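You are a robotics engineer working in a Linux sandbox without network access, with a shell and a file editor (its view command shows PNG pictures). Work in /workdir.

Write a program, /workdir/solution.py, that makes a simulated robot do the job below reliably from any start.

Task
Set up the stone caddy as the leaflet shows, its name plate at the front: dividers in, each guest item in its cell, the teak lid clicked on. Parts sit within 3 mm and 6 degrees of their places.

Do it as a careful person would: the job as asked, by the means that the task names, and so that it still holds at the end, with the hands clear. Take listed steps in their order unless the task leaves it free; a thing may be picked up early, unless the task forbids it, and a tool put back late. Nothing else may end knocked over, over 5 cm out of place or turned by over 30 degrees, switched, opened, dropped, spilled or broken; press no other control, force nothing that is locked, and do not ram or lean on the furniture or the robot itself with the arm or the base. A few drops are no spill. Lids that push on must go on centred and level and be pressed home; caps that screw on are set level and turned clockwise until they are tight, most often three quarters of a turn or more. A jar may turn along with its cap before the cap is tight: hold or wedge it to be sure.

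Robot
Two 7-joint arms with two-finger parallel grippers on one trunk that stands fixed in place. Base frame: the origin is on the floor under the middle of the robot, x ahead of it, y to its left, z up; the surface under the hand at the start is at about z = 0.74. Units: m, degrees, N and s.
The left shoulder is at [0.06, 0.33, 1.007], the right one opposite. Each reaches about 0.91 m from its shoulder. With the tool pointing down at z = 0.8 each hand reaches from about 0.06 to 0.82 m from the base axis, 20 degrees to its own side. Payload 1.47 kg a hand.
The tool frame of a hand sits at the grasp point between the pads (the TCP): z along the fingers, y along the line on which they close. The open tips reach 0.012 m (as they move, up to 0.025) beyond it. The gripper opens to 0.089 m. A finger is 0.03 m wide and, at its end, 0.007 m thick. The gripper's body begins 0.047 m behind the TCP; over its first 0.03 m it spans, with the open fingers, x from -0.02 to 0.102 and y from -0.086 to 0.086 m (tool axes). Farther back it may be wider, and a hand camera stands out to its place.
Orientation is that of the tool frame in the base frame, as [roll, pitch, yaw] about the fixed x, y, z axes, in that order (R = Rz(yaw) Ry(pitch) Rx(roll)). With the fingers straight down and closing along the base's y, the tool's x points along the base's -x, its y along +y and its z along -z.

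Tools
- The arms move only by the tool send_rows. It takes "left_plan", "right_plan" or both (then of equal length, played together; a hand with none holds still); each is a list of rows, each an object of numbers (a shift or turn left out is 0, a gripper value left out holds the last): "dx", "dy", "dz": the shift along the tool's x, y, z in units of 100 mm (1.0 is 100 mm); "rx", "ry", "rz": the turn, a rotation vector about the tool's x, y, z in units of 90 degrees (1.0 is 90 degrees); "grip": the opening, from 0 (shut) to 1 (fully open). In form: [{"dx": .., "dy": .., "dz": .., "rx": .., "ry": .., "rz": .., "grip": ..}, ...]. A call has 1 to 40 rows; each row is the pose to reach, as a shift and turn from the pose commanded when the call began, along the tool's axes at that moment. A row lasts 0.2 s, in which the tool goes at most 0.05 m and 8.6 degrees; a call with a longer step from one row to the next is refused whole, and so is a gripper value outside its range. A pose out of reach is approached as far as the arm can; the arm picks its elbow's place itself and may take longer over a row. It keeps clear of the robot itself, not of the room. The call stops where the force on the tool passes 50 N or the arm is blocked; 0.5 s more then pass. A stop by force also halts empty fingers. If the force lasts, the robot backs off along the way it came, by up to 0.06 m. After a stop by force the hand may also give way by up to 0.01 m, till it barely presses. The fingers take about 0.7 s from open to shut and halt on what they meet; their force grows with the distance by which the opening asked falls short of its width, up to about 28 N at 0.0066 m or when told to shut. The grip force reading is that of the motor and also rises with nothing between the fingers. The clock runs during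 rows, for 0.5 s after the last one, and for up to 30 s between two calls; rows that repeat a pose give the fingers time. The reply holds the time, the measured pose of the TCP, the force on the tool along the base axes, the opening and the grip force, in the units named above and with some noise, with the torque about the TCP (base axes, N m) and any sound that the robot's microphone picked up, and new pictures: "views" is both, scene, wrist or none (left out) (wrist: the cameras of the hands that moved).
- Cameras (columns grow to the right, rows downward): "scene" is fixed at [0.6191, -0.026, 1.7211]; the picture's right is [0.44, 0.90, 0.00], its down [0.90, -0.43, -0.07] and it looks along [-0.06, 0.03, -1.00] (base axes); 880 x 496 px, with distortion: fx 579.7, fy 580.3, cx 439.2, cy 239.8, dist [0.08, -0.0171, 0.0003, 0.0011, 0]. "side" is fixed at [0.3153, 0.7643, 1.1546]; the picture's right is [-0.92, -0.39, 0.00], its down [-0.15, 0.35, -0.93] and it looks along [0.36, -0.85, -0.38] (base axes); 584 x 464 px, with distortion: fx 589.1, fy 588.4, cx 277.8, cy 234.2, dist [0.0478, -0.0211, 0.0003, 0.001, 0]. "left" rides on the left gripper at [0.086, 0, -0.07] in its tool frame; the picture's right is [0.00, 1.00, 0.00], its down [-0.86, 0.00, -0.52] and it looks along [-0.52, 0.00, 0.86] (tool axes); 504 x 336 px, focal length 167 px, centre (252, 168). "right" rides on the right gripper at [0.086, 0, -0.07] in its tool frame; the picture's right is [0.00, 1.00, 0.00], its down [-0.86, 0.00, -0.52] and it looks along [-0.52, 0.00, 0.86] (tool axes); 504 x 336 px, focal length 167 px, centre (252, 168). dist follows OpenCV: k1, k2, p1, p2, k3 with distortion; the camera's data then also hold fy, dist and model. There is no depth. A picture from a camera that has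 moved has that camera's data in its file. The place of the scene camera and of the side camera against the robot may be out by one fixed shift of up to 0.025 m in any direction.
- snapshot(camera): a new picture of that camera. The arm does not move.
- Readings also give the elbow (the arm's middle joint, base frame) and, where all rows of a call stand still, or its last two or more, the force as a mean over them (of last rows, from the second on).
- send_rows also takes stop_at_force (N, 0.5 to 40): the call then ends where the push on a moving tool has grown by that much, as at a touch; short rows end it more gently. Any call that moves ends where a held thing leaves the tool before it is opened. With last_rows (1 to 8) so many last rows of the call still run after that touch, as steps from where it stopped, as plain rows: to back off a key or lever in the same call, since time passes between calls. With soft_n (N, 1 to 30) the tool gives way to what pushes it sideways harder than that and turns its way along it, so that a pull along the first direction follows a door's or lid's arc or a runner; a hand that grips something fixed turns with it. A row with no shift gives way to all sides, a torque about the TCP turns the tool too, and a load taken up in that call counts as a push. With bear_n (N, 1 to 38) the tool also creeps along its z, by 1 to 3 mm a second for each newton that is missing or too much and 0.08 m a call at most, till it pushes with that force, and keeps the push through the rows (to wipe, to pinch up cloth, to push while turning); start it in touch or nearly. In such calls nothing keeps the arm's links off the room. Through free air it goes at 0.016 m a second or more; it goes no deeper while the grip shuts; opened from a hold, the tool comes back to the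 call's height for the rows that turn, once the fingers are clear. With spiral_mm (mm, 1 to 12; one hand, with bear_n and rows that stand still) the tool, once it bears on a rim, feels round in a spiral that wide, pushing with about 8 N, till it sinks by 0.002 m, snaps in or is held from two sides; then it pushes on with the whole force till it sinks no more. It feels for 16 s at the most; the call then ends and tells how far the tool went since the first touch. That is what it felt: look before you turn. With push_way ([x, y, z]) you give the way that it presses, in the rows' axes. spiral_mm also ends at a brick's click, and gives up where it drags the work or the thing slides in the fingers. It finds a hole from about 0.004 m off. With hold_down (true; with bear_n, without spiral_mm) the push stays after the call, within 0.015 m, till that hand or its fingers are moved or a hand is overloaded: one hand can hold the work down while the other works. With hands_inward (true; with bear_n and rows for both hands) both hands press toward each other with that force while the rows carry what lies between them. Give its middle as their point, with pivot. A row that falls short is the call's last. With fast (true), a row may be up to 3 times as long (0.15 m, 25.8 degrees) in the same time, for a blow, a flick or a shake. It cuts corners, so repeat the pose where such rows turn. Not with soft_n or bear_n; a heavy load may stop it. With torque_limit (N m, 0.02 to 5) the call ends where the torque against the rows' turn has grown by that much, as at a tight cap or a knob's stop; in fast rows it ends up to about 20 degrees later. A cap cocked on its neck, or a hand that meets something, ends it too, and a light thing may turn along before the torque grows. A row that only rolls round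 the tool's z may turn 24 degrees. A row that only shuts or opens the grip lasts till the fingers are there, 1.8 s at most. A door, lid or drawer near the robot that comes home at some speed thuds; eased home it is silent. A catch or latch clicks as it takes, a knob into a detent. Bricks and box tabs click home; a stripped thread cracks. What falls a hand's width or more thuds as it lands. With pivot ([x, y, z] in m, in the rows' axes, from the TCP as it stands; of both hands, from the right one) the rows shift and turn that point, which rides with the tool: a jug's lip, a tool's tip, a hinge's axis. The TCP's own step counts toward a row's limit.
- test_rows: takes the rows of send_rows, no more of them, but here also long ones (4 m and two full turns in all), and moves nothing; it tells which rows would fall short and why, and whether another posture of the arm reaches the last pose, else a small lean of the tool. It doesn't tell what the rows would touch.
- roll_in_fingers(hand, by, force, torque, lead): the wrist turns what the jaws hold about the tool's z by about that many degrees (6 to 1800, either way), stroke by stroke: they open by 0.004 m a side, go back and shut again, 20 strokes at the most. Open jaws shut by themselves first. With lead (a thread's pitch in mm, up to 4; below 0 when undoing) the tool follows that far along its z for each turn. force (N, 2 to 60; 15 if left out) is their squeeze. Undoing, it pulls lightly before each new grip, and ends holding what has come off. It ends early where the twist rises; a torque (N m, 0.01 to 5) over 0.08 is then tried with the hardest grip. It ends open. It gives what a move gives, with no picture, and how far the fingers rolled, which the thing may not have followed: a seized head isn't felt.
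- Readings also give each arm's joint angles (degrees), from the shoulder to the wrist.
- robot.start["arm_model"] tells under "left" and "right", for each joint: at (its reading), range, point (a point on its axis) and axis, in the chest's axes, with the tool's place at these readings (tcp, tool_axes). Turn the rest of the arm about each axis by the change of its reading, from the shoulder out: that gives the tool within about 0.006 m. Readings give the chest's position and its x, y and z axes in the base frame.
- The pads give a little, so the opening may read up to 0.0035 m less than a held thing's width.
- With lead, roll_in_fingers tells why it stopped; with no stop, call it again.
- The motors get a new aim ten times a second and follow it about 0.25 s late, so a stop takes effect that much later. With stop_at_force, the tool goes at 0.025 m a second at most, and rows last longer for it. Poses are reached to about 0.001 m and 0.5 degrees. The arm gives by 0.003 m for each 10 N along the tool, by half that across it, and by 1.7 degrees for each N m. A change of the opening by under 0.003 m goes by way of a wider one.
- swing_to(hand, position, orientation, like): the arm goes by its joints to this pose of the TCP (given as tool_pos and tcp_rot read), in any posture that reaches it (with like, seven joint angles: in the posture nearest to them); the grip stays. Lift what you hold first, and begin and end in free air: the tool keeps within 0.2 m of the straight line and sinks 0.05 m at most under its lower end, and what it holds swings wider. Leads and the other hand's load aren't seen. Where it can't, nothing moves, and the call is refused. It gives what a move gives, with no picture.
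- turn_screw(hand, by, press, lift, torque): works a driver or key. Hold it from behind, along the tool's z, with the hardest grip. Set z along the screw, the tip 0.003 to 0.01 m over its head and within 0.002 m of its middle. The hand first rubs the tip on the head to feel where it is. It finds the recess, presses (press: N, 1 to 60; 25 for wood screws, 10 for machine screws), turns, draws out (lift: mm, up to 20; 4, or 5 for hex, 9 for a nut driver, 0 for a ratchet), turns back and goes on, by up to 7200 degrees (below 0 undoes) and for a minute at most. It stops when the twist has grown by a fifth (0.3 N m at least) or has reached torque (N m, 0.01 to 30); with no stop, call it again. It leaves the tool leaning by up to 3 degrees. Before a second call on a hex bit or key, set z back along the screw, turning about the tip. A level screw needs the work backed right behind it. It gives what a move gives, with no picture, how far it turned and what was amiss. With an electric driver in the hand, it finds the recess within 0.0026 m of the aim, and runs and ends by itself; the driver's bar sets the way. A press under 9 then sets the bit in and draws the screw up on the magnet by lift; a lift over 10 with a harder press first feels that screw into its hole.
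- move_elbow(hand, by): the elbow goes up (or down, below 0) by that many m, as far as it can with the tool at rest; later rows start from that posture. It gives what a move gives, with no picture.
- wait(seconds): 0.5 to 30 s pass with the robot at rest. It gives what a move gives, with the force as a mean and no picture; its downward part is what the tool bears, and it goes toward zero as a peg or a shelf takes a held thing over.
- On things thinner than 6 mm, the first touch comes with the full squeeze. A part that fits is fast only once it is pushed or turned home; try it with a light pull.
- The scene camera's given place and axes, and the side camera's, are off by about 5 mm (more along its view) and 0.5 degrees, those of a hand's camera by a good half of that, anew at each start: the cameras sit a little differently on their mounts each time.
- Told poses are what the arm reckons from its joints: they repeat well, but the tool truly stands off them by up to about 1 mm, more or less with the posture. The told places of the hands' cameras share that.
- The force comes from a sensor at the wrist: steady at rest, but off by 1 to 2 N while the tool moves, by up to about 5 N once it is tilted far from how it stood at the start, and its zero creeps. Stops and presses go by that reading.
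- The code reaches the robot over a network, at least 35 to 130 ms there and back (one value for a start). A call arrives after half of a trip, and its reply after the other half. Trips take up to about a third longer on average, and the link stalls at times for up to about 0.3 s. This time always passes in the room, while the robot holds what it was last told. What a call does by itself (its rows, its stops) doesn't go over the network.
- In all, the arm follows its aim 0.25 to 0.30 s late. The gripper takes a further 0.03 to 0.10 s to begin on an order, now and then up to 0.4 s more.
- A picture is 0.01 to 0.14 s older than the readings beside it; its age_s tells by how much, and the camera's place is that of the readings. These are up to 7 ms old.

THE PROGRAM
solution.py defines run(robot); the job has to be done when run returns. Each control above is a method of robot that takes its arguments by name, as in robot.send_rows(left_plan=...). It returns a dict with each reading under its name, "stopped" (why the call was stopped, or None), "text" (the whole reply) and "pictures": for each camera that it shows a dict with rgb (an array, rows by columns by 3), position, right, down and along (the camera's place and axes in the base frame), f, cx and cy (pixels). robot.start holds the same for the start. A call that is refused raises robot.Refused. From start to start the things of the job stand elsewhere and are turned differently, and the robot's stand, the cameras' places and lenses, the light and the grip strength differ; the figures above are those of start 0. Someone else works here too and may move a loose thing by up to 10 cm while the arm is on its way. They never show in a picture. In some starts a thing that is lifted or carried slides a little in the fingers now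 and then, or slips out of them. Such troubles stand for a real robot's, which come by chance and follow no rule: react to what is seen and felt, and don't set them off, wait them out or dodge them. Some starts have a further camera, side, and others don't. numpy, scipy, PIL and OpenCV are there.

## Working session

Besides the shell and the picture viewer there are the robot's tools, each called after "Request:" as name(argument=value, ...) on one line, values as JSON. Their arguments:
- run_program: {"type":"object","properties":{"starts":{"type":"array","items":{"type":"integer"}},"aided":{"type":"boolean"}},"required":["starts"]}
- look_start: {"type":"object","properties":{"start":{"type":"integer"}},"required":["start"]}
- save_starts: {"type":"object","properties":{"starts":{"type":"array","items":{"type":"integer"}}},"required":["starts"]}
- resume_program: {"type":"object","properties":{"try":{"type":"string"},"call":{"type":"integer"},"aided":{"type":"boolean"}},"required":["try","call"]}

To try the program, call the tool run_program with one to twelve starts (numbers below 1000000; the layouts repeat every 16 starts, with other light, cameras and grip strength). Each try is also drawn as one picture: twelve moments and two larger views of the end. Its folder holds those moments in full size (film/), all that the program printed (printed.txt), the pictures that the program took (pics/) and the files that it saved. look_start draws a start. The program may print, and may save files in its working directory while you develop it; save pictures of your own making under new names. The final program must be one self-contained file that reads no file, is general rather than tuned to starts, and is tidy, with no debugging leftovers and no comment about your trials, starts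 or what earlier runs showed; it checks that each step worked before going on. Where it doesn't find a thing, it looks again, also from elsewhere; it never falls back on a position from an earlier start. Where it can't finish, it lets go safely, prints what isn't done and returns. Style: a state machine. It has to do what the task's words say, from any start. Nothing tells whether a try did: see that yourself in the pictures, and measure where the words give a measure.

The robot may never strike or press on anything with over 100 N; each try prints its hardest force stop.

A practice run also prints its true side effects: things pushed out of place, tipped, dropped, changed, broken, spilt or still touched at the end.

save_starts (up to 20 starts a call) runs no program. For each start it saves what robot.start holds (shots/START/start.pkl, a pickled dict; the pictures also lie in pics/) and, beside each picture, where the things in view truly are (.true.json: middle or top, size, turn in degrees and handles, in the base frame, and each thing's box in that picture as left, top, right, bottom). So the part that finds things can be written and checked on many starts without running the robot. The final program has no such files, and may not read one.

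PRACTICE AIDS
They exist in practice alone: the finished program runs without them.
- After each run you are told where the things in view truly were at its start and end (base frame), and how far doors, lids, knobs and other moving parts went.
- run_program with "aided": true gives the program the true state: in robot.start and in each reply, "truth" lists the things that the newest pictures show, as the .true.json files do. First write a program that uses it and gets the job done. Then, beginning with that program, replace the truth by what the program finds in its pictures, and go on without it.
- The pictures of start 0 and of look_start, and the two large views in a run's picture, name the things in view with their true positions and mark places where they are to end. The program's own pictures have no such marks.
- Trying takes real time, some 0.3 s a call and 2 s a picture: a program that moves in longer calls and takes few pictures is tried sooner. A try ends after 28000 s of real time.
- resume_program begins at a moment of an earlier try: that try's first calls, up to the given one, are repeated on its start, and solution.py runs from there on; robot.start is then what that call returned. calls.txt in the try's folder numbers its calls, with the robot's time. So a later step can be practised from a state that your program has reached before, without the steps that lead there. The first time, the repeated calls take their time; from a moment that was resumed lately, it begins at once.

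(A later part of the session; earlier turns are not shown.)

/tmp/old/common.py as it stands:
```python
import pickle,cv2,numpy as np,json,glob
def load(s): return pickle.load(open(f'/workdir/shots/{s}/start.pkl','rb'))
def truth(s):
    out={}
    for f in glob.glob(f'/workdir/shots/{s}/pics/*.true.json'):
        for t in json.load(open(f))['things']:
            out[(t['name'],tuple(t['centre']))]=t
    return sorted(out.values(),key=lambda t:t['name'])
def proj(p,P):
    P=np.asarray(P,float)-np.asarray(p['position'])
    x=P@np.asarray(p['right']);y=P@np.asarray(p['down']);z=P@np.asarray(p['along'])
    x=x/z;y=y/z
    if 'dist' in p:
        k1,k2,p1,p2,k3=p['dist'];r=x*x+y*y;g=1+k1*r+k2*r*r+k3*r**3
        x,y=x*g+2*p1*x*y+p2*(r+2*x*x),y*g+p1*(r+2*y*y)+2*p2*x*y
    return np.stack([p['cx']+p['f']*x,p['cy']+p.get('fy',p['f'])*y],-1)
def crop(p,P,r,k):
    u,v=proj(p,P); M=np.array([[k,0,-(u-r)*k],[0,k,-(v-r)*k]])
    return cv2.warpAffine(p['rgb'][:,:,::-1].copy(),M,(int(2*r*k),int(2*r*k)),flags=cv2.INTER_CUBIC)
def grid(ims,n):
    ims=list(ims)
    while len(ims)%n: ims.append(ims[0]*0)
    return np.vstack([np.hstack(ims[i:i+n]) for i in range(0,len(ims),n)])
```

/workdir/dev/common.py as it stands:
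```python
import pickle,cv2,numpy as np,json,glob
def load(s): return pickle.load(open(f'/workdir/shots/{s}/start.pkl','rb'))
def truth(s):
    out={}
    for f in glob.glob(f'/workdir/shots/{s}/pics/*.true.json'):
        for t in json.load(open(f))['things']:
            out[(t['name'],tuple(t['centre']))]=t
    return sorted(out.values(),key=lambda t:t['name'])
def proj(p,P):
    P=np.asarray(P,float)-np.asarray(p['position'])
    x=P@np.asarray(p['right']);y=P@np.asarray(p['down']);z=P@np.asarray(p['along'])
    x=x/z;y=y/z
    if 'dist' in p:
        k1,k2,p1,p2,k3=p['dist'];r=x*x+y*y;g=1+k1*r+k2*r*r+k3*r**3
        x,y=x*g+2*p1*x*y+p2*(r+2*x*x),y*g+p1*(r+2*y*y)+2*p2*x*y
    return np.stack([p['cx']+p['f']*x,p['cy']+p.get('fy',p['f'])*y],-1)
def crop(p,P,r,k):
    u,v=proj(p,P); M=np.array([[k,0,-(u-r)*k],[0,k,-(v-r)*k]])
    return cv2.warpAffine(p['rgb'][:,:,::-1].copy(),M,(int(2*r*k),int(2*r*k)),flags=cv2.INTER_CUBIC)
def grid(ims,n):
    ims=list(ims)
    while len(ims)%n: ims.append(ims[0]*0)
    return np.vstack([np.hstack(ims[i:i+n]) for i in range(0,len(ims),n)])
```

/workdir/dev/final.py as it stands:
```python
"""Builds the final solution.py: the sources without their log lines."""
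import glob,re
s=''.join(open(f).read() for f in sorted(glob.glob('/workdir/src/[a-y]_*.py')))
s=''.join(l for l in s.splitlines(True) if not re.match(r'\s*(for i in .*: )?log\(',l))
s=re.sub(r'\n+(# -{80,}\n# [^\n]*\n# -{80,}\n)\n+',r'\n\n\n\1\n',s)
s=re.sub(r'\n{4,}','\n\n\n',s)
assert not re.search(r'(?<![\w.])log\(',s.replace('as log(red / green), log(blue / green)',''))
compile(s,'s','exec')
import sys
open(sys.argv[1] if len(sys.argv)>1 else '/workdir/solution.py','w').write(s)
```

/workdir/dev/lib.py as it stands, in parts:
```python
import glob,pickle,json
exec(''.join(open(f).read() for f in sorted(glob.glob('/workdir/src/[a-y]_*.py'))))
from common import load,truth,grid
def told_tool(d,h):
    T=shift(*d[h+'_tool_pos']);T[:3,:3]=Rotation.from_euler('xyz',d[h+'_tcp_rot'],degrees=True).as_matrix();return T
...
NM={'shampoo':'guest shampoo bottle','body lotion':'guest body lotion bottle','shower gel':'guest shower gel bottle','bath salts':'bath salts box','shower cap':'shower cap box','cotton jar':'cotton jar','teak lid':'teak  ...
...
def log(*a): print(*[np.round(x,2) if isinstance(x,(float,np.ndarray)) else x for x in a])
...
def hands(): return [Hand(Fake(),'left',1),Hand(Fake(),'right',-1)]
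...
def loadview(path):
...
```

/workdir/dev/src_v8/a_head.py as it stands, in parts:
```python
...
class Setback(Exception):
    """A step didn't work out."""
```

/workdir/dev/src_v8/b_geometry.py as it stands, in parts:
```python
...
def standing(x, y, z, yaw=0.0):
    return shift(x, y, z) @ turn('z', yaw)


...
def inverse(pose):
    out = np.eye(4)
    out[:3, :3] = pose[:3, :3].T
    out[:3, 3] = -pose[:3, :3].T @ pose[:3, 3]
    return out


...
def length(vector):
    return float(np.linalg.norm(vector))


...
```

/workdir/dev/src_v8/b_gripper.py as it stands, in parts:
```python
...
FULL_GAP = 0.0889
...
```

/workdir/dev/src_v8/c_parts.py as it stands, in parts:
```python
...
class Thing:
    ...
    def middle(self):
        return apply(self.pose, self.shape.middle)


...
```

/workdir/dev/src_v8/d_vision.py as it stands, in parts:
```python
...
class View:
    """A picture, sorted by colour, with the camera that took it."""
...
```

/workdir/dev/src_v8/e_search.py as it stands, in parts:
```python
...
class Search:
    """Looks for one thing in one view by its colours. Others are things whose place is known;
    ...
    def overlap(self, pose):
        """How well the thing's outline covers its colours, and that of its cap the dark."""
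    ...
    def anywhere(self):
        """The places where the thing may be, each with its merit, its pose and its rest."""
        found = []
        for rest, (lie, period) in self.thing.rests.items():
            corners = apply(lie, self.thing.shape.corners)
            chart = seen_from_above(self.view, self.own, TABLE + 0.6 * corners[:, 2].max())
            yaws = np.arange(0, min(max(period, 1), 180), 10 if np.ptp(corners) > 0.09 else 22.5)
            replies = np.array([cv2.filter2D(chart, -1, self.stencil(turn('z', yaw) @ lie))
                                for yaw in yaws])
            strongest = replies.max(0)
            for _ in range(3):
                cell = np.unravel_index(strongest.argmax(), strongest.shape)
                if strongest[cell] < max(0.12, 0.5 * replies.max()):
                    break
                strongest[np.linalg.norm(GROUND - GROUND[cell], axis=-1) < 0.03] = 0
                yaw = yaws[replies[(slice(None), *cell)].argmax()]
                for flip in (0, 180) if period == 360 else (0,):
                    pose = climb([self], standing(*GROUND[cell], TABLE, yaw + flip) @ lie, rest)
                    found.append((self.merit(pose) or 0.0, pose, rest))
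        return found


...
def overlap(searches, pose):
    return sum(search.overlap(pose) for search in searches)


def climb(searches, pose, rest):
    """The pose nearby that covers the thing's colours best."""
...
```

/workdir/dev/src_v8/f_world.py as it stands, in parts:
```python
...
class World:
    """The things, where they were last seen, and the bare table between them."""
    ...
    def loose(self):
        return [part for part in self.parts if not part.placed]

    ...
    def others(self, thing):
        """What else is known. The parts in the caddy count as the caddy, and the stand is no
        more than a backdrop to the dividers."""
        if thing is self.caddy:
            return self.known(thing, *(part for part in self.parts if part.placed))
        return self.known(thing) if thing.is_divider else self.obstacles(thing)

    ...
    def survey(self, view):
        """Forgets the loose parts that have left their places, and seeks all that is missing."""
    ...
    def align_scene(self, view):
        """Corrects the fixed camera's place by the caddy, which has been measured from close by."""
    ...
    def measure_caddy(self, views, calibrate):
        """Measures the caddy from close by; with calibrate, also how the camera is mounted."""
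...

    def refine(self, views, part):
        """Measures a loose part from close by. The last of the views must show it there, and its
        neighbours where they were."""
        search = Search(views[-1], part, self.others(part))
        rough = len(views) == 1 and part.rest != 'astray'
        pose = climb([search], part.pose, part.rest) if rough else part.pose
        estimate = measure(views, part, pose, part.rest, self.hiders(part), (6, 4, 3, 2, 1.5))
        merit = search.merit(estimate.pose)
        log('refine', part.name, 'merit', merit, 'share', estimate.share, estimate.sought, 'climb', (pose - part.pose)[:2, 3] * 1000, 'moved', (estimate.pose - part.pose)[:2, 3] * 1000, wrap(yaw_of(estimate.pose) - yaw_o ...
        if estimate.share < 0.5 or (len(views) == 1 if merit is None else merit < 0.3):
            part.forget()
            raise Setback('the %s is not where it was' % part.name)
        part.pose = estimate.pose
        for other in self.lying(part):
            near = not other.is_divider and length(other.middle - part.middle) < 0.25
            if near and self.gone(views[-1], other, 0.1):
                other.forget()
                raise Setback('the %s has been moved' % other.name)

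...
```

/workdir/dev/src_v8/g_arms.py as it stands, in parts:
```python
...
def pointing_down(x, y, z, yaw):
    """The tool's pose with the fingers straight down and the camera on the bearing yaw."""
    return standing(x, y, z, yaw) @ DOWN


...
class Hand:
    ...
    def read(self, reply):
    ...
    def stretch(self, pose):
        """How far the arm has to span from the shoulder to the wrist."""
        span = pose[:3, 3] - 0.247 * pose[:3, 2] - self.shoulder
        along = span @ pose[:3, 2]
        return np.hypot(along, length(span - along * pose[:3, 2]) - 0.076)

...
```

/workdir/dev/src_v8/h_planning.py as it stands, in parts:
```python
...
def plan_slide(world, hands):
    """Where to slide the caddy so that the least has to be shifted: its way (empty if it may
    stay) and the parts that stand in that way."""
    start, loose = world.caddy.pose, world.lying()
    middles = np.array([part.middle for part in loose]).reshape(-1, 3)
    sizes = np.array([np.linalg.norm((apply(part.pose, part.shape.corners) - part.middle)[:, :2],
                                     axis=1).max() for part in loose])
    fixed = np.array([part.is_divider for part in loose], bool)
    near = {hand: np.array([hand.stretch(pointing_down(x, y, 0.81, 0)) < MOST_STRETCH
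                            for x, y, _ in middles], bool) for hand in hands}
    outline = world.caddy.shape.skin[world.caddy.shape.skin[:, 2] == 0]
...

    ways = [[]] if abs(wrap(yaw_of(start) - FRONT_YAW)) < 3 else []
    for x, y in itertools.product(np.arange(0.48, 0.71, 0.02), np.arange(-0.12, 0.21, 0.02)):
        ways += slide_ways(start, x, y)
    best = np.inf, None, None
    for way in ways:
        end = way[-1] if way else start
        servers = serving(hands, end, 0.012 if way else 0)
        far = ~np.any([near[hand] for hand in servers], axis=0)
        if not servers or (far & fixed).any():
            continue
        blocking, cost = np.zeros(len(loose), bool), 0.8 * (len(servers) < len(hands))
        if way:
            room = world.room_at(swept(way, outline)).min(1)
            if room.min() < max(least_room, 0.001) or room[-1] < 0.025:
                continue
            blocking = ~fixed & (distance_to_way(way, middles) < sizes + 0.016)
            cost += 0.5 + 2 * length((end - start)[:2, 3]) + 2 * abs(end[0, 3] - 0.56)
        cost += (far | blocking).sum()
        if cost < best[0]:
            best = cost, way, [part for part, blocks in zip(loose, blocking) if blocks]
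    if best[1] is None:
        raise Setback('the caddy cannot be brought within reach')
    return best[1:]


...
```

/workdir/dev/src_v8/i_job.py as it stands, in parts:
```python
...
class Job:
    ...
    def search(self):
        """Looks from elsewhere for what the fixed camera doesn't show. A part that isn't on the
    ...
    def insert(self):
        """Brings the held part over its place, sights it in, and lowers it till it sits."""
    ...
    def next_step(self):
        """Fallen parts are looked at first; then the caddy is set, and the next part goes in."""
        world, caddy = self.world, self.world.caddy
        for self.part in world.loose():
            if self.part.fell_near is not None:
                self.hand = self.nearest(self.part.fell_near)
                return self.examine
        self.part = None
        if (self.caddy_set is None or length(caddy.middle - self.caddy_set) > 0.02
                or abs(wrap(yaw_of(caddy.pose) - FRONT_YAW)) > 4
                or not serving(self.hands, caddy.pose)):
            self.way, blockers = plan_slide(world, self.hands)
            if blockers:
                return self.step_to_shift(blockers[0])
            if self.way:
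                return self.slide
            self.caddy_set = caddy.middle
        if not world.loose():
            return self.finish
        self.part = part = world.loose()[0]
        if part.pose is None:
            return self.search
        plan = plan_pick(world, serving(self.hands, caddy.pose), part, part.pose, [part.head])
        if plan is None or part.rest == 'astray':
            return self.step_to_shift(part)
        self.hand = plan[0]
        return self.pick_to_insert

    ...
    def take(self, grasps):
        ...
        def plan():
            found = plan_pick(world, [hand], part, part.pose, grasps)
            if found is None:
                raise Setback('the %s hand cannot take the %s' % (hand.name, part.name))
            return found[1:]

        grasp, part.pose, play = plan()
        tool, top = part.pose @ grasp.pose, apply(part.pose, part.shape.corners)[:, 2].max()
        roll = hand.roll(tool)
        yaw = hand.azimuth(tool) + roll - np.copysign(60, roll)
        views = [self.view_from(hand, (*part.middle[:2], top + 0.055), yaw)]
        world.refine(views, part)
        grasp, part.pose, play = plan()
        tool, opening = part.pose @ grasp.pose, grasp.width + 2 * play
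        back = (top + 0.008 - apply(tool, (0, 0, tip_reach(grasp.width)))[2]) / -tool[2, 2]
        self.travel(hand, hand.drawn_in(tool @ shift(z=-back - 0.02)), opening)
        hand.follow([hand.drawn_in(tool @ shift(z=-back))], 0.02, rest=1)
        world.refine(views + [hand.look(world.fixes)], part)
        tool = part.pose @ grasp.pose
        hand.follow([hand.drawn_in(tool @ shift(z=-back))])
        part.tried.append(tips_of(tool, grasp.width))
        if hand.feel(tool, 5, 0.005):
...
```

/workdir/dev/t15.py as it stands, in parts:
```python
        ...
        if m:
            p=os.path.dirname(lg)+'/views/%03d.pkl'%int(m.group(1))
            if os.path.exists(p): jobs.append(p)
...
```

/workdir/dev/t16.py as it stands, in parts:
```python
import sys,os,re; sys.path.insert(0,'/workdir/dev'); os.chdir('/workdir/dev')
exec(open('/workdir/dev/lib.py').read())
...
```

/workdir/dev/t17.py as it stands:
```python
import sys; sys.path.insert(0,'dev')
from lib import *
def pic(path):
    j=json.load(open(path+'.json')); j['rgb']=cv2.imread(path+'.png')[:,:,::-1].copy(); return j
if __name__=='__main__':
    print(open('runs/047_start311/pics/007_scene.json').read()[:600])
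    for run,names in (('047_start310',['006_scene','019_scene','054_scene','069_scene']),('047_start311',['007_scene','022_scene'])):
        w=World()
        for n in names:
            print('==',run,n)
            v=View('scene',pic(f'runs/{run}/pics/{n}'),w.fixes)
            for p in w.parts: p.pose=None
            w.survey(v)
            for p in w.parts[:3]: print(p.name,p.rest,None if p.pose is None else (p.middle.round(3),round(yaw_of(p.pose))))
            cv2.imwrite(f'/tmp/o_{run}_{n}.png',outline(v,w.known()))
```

```bash
cd /workdir && cat dev/ed.py && cat > /tmp/p1.py <<'EOF'
import sys; sys.path.insert(0,'/workdir/dev')
import re
def sub(f,a,b):
    p='/workdir/src/'+f; s=open(p).read(); assert s.count(a)==1,(f,a,s.count(a)); open(p,'w').write(s.replace(a,b))
sub('h_planning.py','''        far = ~np.any([near[hand] for hand in servers], axis=0)
        if not servers or (far & fixed).any():
            continue
''','''        if not servers:
            continue
        far = ~np.any([near[hand] for hand in servers], axis=0)
''')
sub('h_planning.py','''        cost += (far | blocking).sum()
''','''        cost += (far | blocking).sum() + 10 * (far & fixed).sum()
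''')
sub('h_planning.py','''    stay) and the parts that stand in that way."""''','''    stay) and the parts that stand in that way. Dividers are best left on their stand."""''')
sub('e_search.py','''            for _ in range(3):
                cell = np.unravel_index(strongest.argmax(), strongest.shape)
                if strongest[cell] < max(0.12, 0.5 * replies.max()):
                    break
''','''            for _ in range(8 if rest == 'racked' else 3):
                cell = np.unravel_index(strongest.argmax(), strongest.shape)
                if strongest[cell] < max(0.12, (0.3 if rest == 'racked' else 0.5) * replies.max()):
                    break
''')
sub('f_world.py','''    def refine(self, views, part):
        """Measures a loose part from close by. The last of the views must show it there, and its
        neighbours where they were."""
''','''    def tell_apart(self, views, part):
        """Makes sure that a divider on the stand hasn't been taken for one of the other length.
        If it has, it changes places with the one whose place suits it best."""
        def cover(divider, at):
            if at.pose is None:
                return 0.0
            searches = [Search(view, divider, self.others(at)) for view in views]
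            return max(overlap(searches, climb(searches, at.pose, at.rest)), 0.0)

        rivals = [other for other in self.loose()
                  if other.rest == 'racked' and other.shape.high[0] != part.shape.high[0]]
        if rivals: log('tell', part.name, cover(rivals[0], part), cover(part, part))
        if rivals and cover(rivals[0], part) > 1.12 * cover(part, part) + 50:
            rival = max(rivals, key=lambda other: cover(part, other) - cover(other, other))
            part.pose, rival.pose = rival.pose, part.pose
            raise Setback('the %s was taken for the %s' % (rival.name, part.name))

    def refine(self, views, part):
        """Measures a loose part from close by. The last of the views must show it there, and its
        neighbours where they were."""
        if part.rest == 'racked':
            self.tell_apart(views, part)
''')
EOF
python /tmp/p1.py && cat > dev/t20.py <<'EOF'
import sys; sys.path.insert(0,'dev')
from t17 import *
import lib,re,time
OUT=[]
def lg(*a):
    if a[0] in('tell',): OUT.append(a)
lib.log=lg
d=load(0); p=d['pictures']['left']; C=np.eye(4); C[:3,:3]=np.column_stack([p[k] for k in('right','down','along')]); C[:3,3]=p['position']
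M=inverse(told_tool(d,'left'))@C
def wrist(path,w,gap):
    p=pic(path); C=np.eye(4); C[:3,:3]=Rotation.from_matrix(np.column_stack([p[k] for k in('right','down','along')])).as_matrix(); C[:3,3]=p['position']
    return View(path.split('_')[-1],p,w.fixes,C@inverse(M),gap)
if __name__=='__main__':
    print('--- 311 replay')
    w=World(); R='runs/047_start311/pics/'
    sc=View('scene',pic(R+'007_scene'),w.fixes); w.survey(sc)
    w.measure_caddy([wrist(R+'011_left',w,FULL_GAP)],True); w.align_scene(sc); w.front_known=True
    H=hands()
    for p in w.parts[:3]: print(p.name,p.middle.round(3),round(H[0].stretch(pointing_down(*p.middle[:2],0.81,0)),4))
    way,b=plan_slide(w,H); print(way[-1][:2,3],[p.name for p in b])
    print('--- 310 search')
    R='runs/047_start310/pics/'
    for n in ('006','019','054','069'):
        w=World(); t=time.time(); w.survey(View('scene',pic(R+n+'_scene'),w.fixes)); print([p.middle[:2].round(3) for p in w.parts[:3]],round(time.time()-t,1))
    print('--- 310 close check from the wrong belief')
    for p,(x,y) in zip(w.parts,((0.658,0.208),(0.611,0.221),(0.702,0.234))): p.pose=standing(x,y,0.746,95)
    w.measure_caddy([wrist(R+n+'_left',w,FULL_GAP) for n in('074','076','079','081')],True)
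    keep=[p.pose for p in w.parts[:3]]
    vs=[wrist(R+'085_left',w,FULL_GAP),wrist(R+'088_left',w,0.029)]
    for views in (vs[:1],vs):
        for i in range(3):
            for p,k in zip(w.parts,keep): p.pose=k
            try: w.tell_apart(views,w.parts[i]); print('ok',OUT[-1])
            except Setback as e: print(e,OUT[-1],[p.middle[:2].round(3) for p in w.parts[:3]])
EOF
python dev/t20.py
```

```text
def sub(path, old, new, count=1):
    path='/workdir/'+path; s=open(path).read()
    assert s.count(old)>=1, (path, old)
    open(path,'w').write(s.replace(old,new) if count==0 else s.replace(old,new,count))
def between(path, a, b, new):
    path='/workdir/'+path; s=open(path).read(); i=s.index(a); j=s.index(b,i) if b else len(s)
    open(path,'w').write(s[:i]+new+s[j:])
--- 311 replay
long divider [0.684 0.292 0.766] 0.5511
first short divider [0.728 0.284 0.766] 0.5958
second short divider [0.773 0.277 0.766] 0.6408
[0.52 0.08] []
--- 310 search
[array([0.61 , 0.224]), array([0.657, 0.23 ]), array([0.703, 0.234])] 5.9
[array([0.61 , 0.224]), array([0.657, 0.23 ]), array([0.703, 0.234])] 7.1
[array([0.61 , 0.232]), array([0.657, 0.23 ]), array([0.703, 0.234])] 6.3
[array([0.611, 0.22 ]), array([0.657, 0.23 ]), array([0.703, 0.234])] 5.9
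--- 310 close check from the wrong belief
the first short divider was taken for the long divider ('tell', 'long divider', 1610.25, 1377.25) [array([0.611, 0.221]), array([0.658, 0.208]), array([0.702, 0.234])]
the long divider was taken for the first short divider ('tell', 'first short divider', 1891.0, 1448.5) [array([0.611, 0.221]), array([0.658, 0.208]), array([0.702, 0.234])]
ok ('tell', 'second short divider', 488.5, 1169.75)
the first short divider was taken for the long divider ('tell', 'long divider', 2314.75, 1897.75) [array([0.611, 0.221]), array([0.658, 0.208]), array([0.702, 0.234])]
ok ('tell', 'first short divider', 4871.0, 4418.5)
ok ('tell', 'second short divider', 2935.5, 3540.5)
```

```bash
cd /workdir && cat > dev/t21.py <<'EOF'
import sys; sys.path.insert(0,'dev')
from t20 import *
res=[]
runs=sorted(glob.glob('runs/04[0-6]_*/log.txt')+glob.glob('runs/03[0-8]_*/log.txt'),reverse=True)
t0=time.time(); seen=set()
for f in runs:
    lay=int(re.search(r'start(\d+)',f).group(1))%16
    if sum(s[0]==lay for s in seen)>=2: continue
    L=[l for l in open(f) if re.search(r'#\d+ refine [a-z ]*divider',l)]
    if len(L)<6: continue
    seen.add((lay,f))
    prev=None; line=[]
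    for l in L[:6]:
        n=int(re.search(r'#(\d+)',l).group(1)); name=re.search(r'refine (.*divider)',l).group(1)
        try: w,v,d=loadview(f.replace('log.txt','views/%03d.pkl'%n))
        except Exception as e: continue
        part=[p for p in w.parts if p.name==name][0]
        views=[prev[1],v] if prev and prev[0]==name and n-prev[2]<6 else [v]
        prev=(name,v,n)
        if part.rest!='racked' or name!='long divider': continue
        del OUT[:]
        try: w.tell_apart(views,part); r='ok'
        except Setback: r='ALARM'
        if OUT: line.append('%s %.2f'%(r,OUT[-1][2]/max(OUT[-1][3],1)))
        # the wrong belief
        for j in (1,2):
            w,v2,d=loadview(f.replace('log.txt','views/%03d.pkl'%n))
            if len(views)>1 or any(p.pose is None for p in w.parts[:3]): continue
            a,b=w.parts[0],w.parts[j]; true=a.middle; a.pose,b.pose=b.pose,a.pose
            try: w.tell_apart(views,a); r='MISS'
            except Setback: r='hit' if length(a.middle-true)<0.01 else 'hit-wrongswap'
            line.append('[%s %.2f]'%(r,OUT[-1][2]/max(OUT[-1][3],1)))
    print(lay,f.split('/')[1],line,flush=True)
    if time.time()-t0>150: break
EOF
python dev/t21.py
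```

```text
11 046_start75 ['ok 0.67', '[hit 2.97]', '[hit 2.87]', 'ok 0.69']
11 046_start43 ['ok 0.64', '[hit 2.53]', '[hit 2.46]', 'ok 0.70']
5 046_start37 ['ok 0.83', '[hit 2.71]', '[hit 4.01]', 'ok 0.76']
4 046_start36 ['ok 0.69', '[hit 2.18]', '[hit 1.93]', 'ok 0.75']
3 046_start35 ['ok 0.71', '[hit 2.80]', '[hit 2.72]', 'ok 0.70']
14 046_start30 ['ok 0.68', '[hit 2.53]', '[hit 2.20]', 'ok 0.71']
7 046_start215 ['ok 0.68', '[hit 2.19]', '[hit 1.83]', 'ok 0.73']
5 046_start213 ['ok 0.69', '[hit 2.97]', '[hit 2.56]', 'ok 0.72']
7 043_start215 ['ok 0.74', '[hit 2.59]', '[hit 2.08]', 'ok 0.72']
6 043_start214 ['ok 0.76', '[hit 1.64]', '[hit 2.43]', 'ok 0.83']
4 043_start212 ['ok 0.67', '[hit 2.09]', '[hit 1.63]', 'ok 0.70']
1 040_start209 ['ok 0.69', '[hit 2.32]', '[hit 2.74]', 'ok 0.74']
3 034_start35 ['ok 0.70', '[hit 2.75]', '[hit 2.44]', 'ok 0.67']
2 034_start34 ['ok 0.70', '[hit 2.43]', '[hit 2.54]', 'ok 0.70']
1 034_start33 ['ok 0.73', '[hit 2.21]', '[hit 3.12]', 'ok 0.73']
0 034_start32 ['ok 0.89', '[hit 1.89]', '[hit 2.81]', 'ok 1.01']
15 034_start31 ['ok 0.69', '[hit 2.56]', '[hit 2.37]', 'ok 0.72']
14 034_start30 ['ok 0.69', '[hit 2.39]', '[hit 2.14]', 'ok 0.72']
13 034_start29 ['ok 0.68', '[hit 2.94]', '[hit 2.61]', 'ok 0.71']
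12 034_start28 ['ok 0.65', '[hit 3.03]', '[hit 2.45]', 'ok 0.67']
10 034_start26 ['ok 0.69', '[hit 2.90]', '[hit 2.66]', 'ok 0.71']
2 033_start18 ['ok 0.72', '[hit 2.00]', '[hit 2.77]', 'ok 0.70']
0 033_start16 ['ok 0.77', '[hit 3.41]', '[hit 1.98]', 'ok 0.85']
```

```bash
cd /workdir && cat > /tmp/p2.py <<'EOF'
def sub(f,a,b):
    p='/workdir/src/'+f; s=open(p).read(); assert s.count(a)==1,(f,a,s.count(a)); open(p,'w').write(s.replace(a,b))
sub('f_world.py','def tell_apart(self, views, part):','def tell_apart(self, view, part):')
sub('f_world.py','''            searches = [Search(view, divider, self.others(at)) for view in views]
''','''            searches = [Search(view, divider, self.others(at))]
''')
sub('f_world.py','1.12 * cover(part, part) + 50','1.05 * cover(part, part) + 30')
sub('f_world.py','''        if part.rest == 'racked':
            self.tell_apart(views, part)
''','')
sub('i_job.py','''        world.refine(views, part)
        grasp, part.pose, play = plan()
''','''        if part.rest == 'racked':
            world.tell_apart(views[0], part)
        world.refine(views, part)
        grasp, part.pose, play = plan()
''')
sub('e_search.py','''            for _ in range(8 if rest == 'racked' else 3):
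                cell = np.unravel_index(strongest.argmax(), strongest.shape)
                if strongest[cell] < max(0.12, (0.3 if rest == 'racked' else 0.5) * replies.max()):
                    break
''','''            count, share = (8, 0.3) if rest == 'racked' else (3, 0.5)   # edge on, it shows faintly
            for _ in range(count):
                cell = np.unravel_index(strongest.argmax(), strongest.shape)
                if strongest[cell] < max(0.12, share * replies.max()):
                    break
''')
EOF
python /tmp/p2.py; ls dev; cat shots/100/pics/000_scene.true.json | head -c 600
```

```text
build.sh
cal1.py
cal2.py
cal3.py
cmp.py
col.py
common.py
dbg.py
drop.py
e1.py
e2.py
e3.py
e4.py
e5.py
e6.py
e7.py
e8.py
e_lid.py
e_lid1.py
e_lid2.py
e_lid3.py
e_press.py
e_snap.py
e_x.py
ed.py
final.py
final_v1.py
final_v2.py
lib.py
m2.py
mini.py
montage.py
out
param.txt
show.sh
solution_devbuild_tmp.py
src_v1
src_v2
src_v3
src_v4
src_v5
src_v6
src_v7
src_v8
t1.py
t10.py
t11.py
t12.py
t13.py
t14.py
t15.pkl
t15.py
t16.py
t17.py
t18.pkl
t18.py
t19.py
t2.py
t20.py
t21.py
t22.py
t23.py
t24.py
t25.py
t26.py
t27.py
t28.py
t29.py
t3.py
t4.py
t5.py
t6.py
t7.py
t8.py
t9.py
tort.py
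tort_items.py
v_379.png
v_lid203.png
{"time_s": 0.0, "things": [{"name": "stone caddy", "centre": [0.61, 0.078, 0.76], "size": [0.154, 0.109, 0.04], "yaw": 105.0, "tilt": 0, "foot_top_z": [0.74, 0.78], "box": [357, 243, 452, 351]}, {"name": "long divider", "centre": [0.632, 0.299, 0.766], "size": [0.137, 0.005, 0.04], "yaw": -104.0, "tilt": 0, "foot_top_z": [0.746, 0.786], "box": [265, 362, 345, 421]}, {"name": "short divider", "centre": [0.675, 0.288, 0.766], "size": [0.092, 0.005, 0.04], "yaw": -104.0, "tilt": 0, "foot_top_z": [0.746, 0.786], "box": [263, 348, 319, 389]}, {"name": "short divider", "centre": [0.719, 0.277, 0.766
```

Request:
save_starts(starts=[400,401,402,403,404,405,406,407,408,409,410,411,412,413,414,415,416,417,418,419])

```text
shots/400: start.pkl, pics/000_scene.true.json, pics/000_right.true.json, pics/000_left.true.json, pics/000_side.true.json
shots/401: start.pkl, pics/000_scene.true.json, pics/000_right.true.json, pics/000_left.true.json, pics/000_side.true.json
shots/402: start.pkl, pics/000_scene.true.json, pics/000_right.true.json, pics/000_left.true.json, pics/000_side.true.json
shots/403: start.pkl, pics/000_scene.true.json, pics/000_right.true.json, pics/000_left.true.json, pics/000_side.true.json
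shots/404: start.pkl, pics/000_scene.true.json, pics/000_right.true.json, pics/000_left.true.json, pics/000_side.true.json
shots/405: start.pkl, pics/000_scene.true.json, pics/000_right.true.json, pics/000_left.true.json, pics/000_side.true.json
shots/406: start.pkl, pics/000_scene.true.json, pics/000_right.true.json, pics/000_left.true.json, pics/000_side.true.json
shots/407: start.pkl, pics/000_scene.true.json, pics/000_right.true.json, pics/000_left.true.json, pics/000_side.true.json
shots/408: start.pkl, pics/000_scene.true.json, pics/000_right.true.json, pics/000_left.true.json, pics/000_side.true.json
shots/409: start.pkl, pics/000_scene.true.json, pics/000_right.true.json, pics/000_left.true.json, pics/000_side.true.json
shots/410: start.pkl, pics/000_scene.true.json, pics/000_right.true.json, pics/000_left.true.json, pics/000_side.true.json
shots/411: start.pkl, pics/000_scene.true.json, pics/000_right.true.json, pics/000_left.true.json, pics/000_side.true.json
shots/412: start.pkl, pics/000_scene.true.json, pics/000_right.true.json, pics/000_left.true.json, pics/000_side.true.json
shots/413: start.pkl, pics/000_scene.true.json, pics/000_right.true.json, pics/000_left.true.json, pics/000_side.true.json
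shots/414: start.pkl, pics/000_scene.true.json, pics/000_right.true.json, pics/000_left.true.json, pics/000_side.true.json
shots/415: start.pkl, pics/000_scene.true.json, pics/000_right.true.json, pics/000_left.true.json, pics/000_side.true.json
shots/416: start.pkl, pics/000_scene.true.json, pics/000_right.true.json, pics/000_left.true.json, pics/000_side.true.json
shots/417: start.pkl, pics/000_scene.true.json, pics/000_right.true.json, pics/000_left.true.json, pics/000_side.true.json
shots/418: start.pkl, pics/000_scene.true.json, pics/000_right.true.json, pics/000_left.true.json, pics/000_side.true.json
shots/419: start.pkl, pics/000_scene.true.json, pics/000_right.true.json, pics/000_left.true.json, pics/000_side.true.json
```

```bash
cd /workdir && cat > dev/t30.py <<'EOF'
import os; os.environ['OMP_NUM_THREADS']='1'; os.environ['OPENBLAS_NUM_THREADS']='1'
import sys; sys.path.insert(0,'dev')
import lib
from lib import *
cv2.setNumThreads(1)
lib.log=lambda *a:None
def one(s):
    T=truth(s); w=World(); out=[]
    try: w.survey(View('scene',load(s)['pictures']['scene'],w.fixes))
    except Setback as e: return print(s,e,flush=True)
    if w.caddy.pose is None: return print(s,'no caddy',flush=True)
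    c=[t for t in T if t['name']=='stone caddy'][0]; off=(w.caddy.middle-c['centre'])[:2]
    if length(off)>0.04: out.append(('caddy',off))
    for p in w.parts:
        ts=[t for t in T if t['name']==NM[p.name]]
        if p.pose is None: out.append(p.name+' none'); continue
        if not ts: out.append(p.name+' no truth'); continue
        e=min(length((p.middle-t['centre'])[:2]-off) for t in ts)
        if e>0.014 or p.rest not in('upright','racked'): out.append('%s %s %.0f'%(p.name,p.rest,e*1000))
    try: plan_slide(w,hands())
    except Setback as e: out.append(str(e))
    print(s,s%16,out,flush=True)
if __name__=='__main__':
    for s in map(int,sys.argv[1:]): one(s)
EOF
(python dev/t30.py $(seq 400 2 419) $(seq 100 2 139) > /tmp/s1.txt 2>&1 &
python dev/t30.py $(seq 401 2 419) $(seq 101 2 139) > /tmp/s2.txt 2>&1; wait); cat /tmp/s1.txt /tmp/s2.txt | grep -v "\[\]"; cat /tmp/s1.txt /tmp/s2.txt | wc -l
```

```text
408 8 ['long divider racked 93', 'first short divider racked 36', 'second short divider none']
410 10 ['shower gel none']
412 12 ['long divider racked 94', 'second short divider racked 58']
414 14 ['shower cap none']
104 8 ['long divider racked 23']
108 12 ['long divider racked 91', 'second short divider racked 51']
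110 14 ['cotton jar none', 'the caddy cannot be brought within reach']
114 2 ['body lotion none', 'shower cap none']
116 4 ['body lotion none']
120 8 ['second short divider none']
122 10 ['long divider racked 15']
124 12 ['long divider racked 91', 'first short divider racked 52', 'shower gel upright 17']
128 0 ['long divider racked 94', 'first short divider none', 'second short divider none']
401 1 ['long divider none', 'first short divider racked 83', 'second short divider none', 'cotton jar upright 15']
403 3 ['long divider racked 31']
413 13 ['long divider racked 96', 'first short divider racked 55']
415 15 ['long divider racked 94', 'second short divider none', 'cotton jar none']
417 1 ['bath salts none']
419 3 ['long divider racked 96', 'second short divider none']
101 5 ['cotton jar fallen 726', 'the caddy cannot be brought within reach']
107 11 ['teak lid fallen 185']
109 13 ['long divider racked 96', 'second short divider racked 59']
113 1 ['long divider racked 89', 'second short divider racked 57']
117 5 ['cotton jar none', 'the caddy cannot be brought within reach']
129 1 ['long divider racked 90', 'first short divider none', 'second short divider none', 'bath salts none', 'cotton jar none']
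131 3 ['long divider racked 41']
133 5 ['long divider racked 94', 'first short divider racked 52', 'second short divider racked 30', 'cotton jar fallen 727']
137 9 ['cotton jar upright 15']
60
```

```bash
cd /workdir && cat > dev/t31.py <<'EOF'
import os; os.environ['OMP_NUM_THREADS']='1'; os.environ['OPENBLAS_NUM_THREADS']='1'
import sys,re; sys.path.insert(0,'dev')
import lib
from t17 import *
cv2.setNumThreads(1)
lib.log=lambda *a:None
def first_scenes():
    out={}
    for r in sorted(glob.glob('runs/0*_start*')):
        s=int(re.search(r'start(\d+)',r).group(1))
        if not os.path.exists(r+'/calls.txt'): continue
        calls=[l.split()[-1] for l in open(r+'/calls.txt').readlines()[:9]]
        if calls.count('swing_to')<2 or 'snapshot' not in calls: continue
        P=sorted(p for p in glob.glob(r+'/pics/00?_scene.png')+glob.glob(r+'/pics/01?_scene.png') if '000_' not in p)
        if P: out[s]=P[0][:-4]
    return out
def alltruth(s):
    out={}
    for k in [s%16]+[x for x in list(range(100,140))+list(range(400,420)) if x%16==s%16]:
        for t in truth(k): out[(t['name'],tuple(t['centre']))]=t
    return list(out.values())
def one(s,path):
    T=alltruth(s); w=World(); out=[]
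    try: w.survey(View('scene',pic(path),w.fixes))
    except Setback as e: return print(s,e,flush=True)
    if w.caddy.pose is None: return print(s,'no caddy',flush=True)
    c=[t for t in T if t['name']=='stone caddy'][0]; off=(w.caddy.middle-c['centre'])[:2]
    if length(off)>0.04: out.append(('caddy',off))
    for p in w.parts:
        ts=[t for t in T if t['name']==NM[p.name]]
        if p.pose is None: out.append(p.name+' none'); continue
        if not ts: out.append(p.name+' no truth'); continue
        e=min(length((p.middle-t['centre'])[:2]-off) for t in ts)
        if e>0.014 or p.rest not in('upright','racked'): out.append('%s %s %.0f'%(p.name,p.rest,e*1000))
    try: plan_slide(w,hands())
    except Setback as e: out.append(str(e))
    print(s,s%16,path,out,flush=True)
if __name__=='__main__':
    for s,p in sorted(first_scenes().items())[int(sys.argv[1])::2]: one(s,p)
EOF
(python dev/t31.py 0 > /tmp/s1.txt 2>&1 &
python dev/t31.py 1 > /tmp/s2.txt 2>&1; wait); cat /tmp/s1.txt /tmp/s2.txt | grep -v "\[\]"; cat /tmp/s1.txt /tmp/s2.txt | wc -l
```

```text
33 1 runs/034_start33/pics/007_scene ['cotton jar upright 15']
67
```

```bash
cd /workdir && cat > /tmp/p3.py <<'EOF'
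def sub(f,a,b):
    p='/workdir/src/'+f; s=open(p).read(); assert s.count(a)==1,(f,a,s.count(a)); open(p,'w').write(s.replace(a,b))
sub('i_job.py','''            self.way, blockers = plan_slide(world, self.hands)
''','''            unseen = [part for part in world.loose() if part.pose is None]
            if unseen:
                self.part = unseen[0]
                return self.search
            self.way, blockers = plan_slide(world, self.hands)
''')
EOF
python /tmp/p3.py && python dev/final.py && awk 'length>100' solution.py | wc -l && diff dev/final_v2.py solution.py; cp solution.py dev/final_v3.py; rm -rf dev/src_v9; cp -r src dev/src_v9; python -c "import solution"
```

```text
Traceback (most recent call last):
  File "/workdir/dev/final.py", line 7, in <module>
    assert not re.search(r'(?<![\w.])log\(',s.replace('as log(red / green), log(blue / green)',''))
           ^^^^^^^^^^^^^^^^^^^^^^^^^^^^^^^^^^^^^^^^^^^^^^^^^^^^^^^^^^^^^^^^^^^^^^^^^^^^^^^^^^^^^^^^
AssertionError
```

```bash
cd /workdir && sed -i "/if rivals: log('tell'/d" src/f_world.py && python dev/final.py && awk 'length>100' solution.py | wc -l && diff dev/final_v2.py solution.py; cp solution.py dev/final_v3.py; rm -rf dev/src_v9; cp -r src dev/src_v9; python -c "import solution"; cat > /tmp/q.py <<'EOF'
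import sys; sys.path.insert(0,'dev')
from t20 import *
R='runs/047_start310/pics/'
w=World(); w.survey(View('scene',pic(R+'069_scene'),w.fixes))
w.measure_caddy([wrist(R+n+'_left',w,FULL_GAP) for n in('074','076','079','081')],True)
v=wrist(R+'085_left',w,FULL_GAP)
w.tell_apart(v,w.parts[0]); print('right belief passes')
for p,(x,y) in zip(w.parts,((0.658,0.208),(0.611,0.221),(0.702,0.234))): p.pose=standing(x,y,0.746,95)
try: w.tell_apart(v,w.parts[0]); print('MISSED')
except Setback as e: print(e,[p.middle[:2].round(3) for p in w.parts[:3]])
EOF
python /tmp/q.py | tail -2
```

```text
0
891c891,892
<             for _ in range(3):
---
>             count, share = (8, 0.3) if rest == 'racked' else (3, 0.5)   # edge on, it shows faintly
>             for _ in range(count):
893c894
<                 if strongest[cell] < max(0.12, 0.5 * replies.max()):
---
>                 if strongest[cell] < max(0.12, share * replies.max()):
1195a1197,1212
>     def tell_apart(self, view, part):
>         """Makes sure that a divider on the stand hasn't been taken for one of the other length.
>         If it has, it changes places with the one whose place suits it best."""
>         def cover(divider, at):
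>             if at.pose is None:
>                 return 0.0
>             searches = [Search(view, divider, self.others(at))]
>             return max(overlap(searches, climb(searches, at.pose, at.rest)), 0.0)
> 
>         rivals = [other for other in self.loose()
>                   if other.rest == 'racked' and other.shape.high[0] != part.shape.high[0]]
>         if rivals and cover(rivals[0], part) > 1.05 * cover(part, part) + 30:
>             rival = max(rivals, key=lambda other: cover(part, other) - cover(other, other))
>             part.pose, rival.pose = rival.pose, part.pose
>             raise Setback('the %s was taken for the %s' % (rival.name, part.name))
> 
1653c1670
<     stay) and the parts that stand in that way."""
---
>     stay) and the parts that stand in that way. Dividers are best left on their stand."""
1671,1672c1688
<         far = ~np.any([near[hand] for hand in servers], axis=0)
<         if not servers or (far & fixed).any():
---
>         if not servers:
1673a1690
>         far = ~np.any([near[hand] for hand in servers], axis=0)
1681c1698
<         cost += (far | blocking).sum()
---
>         cost += (far | blocking).sum() + 10 * (far & fixed).sum()
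2072a2090,2093
>             unseen = [part for part in world.loose() if part.pose is None]
>             if unseen:
>                 self.part = unseen[0]
>                 return self.search
2159a2181,2182
>         if part.rest == 'racked':
>             world.tell_apart(views[0], part)
right belief passes
the first short divider was taken for the long divider [array([0.611, 0.221]), array([0.658, 0.208]), array([0.702, 0.234])]
```

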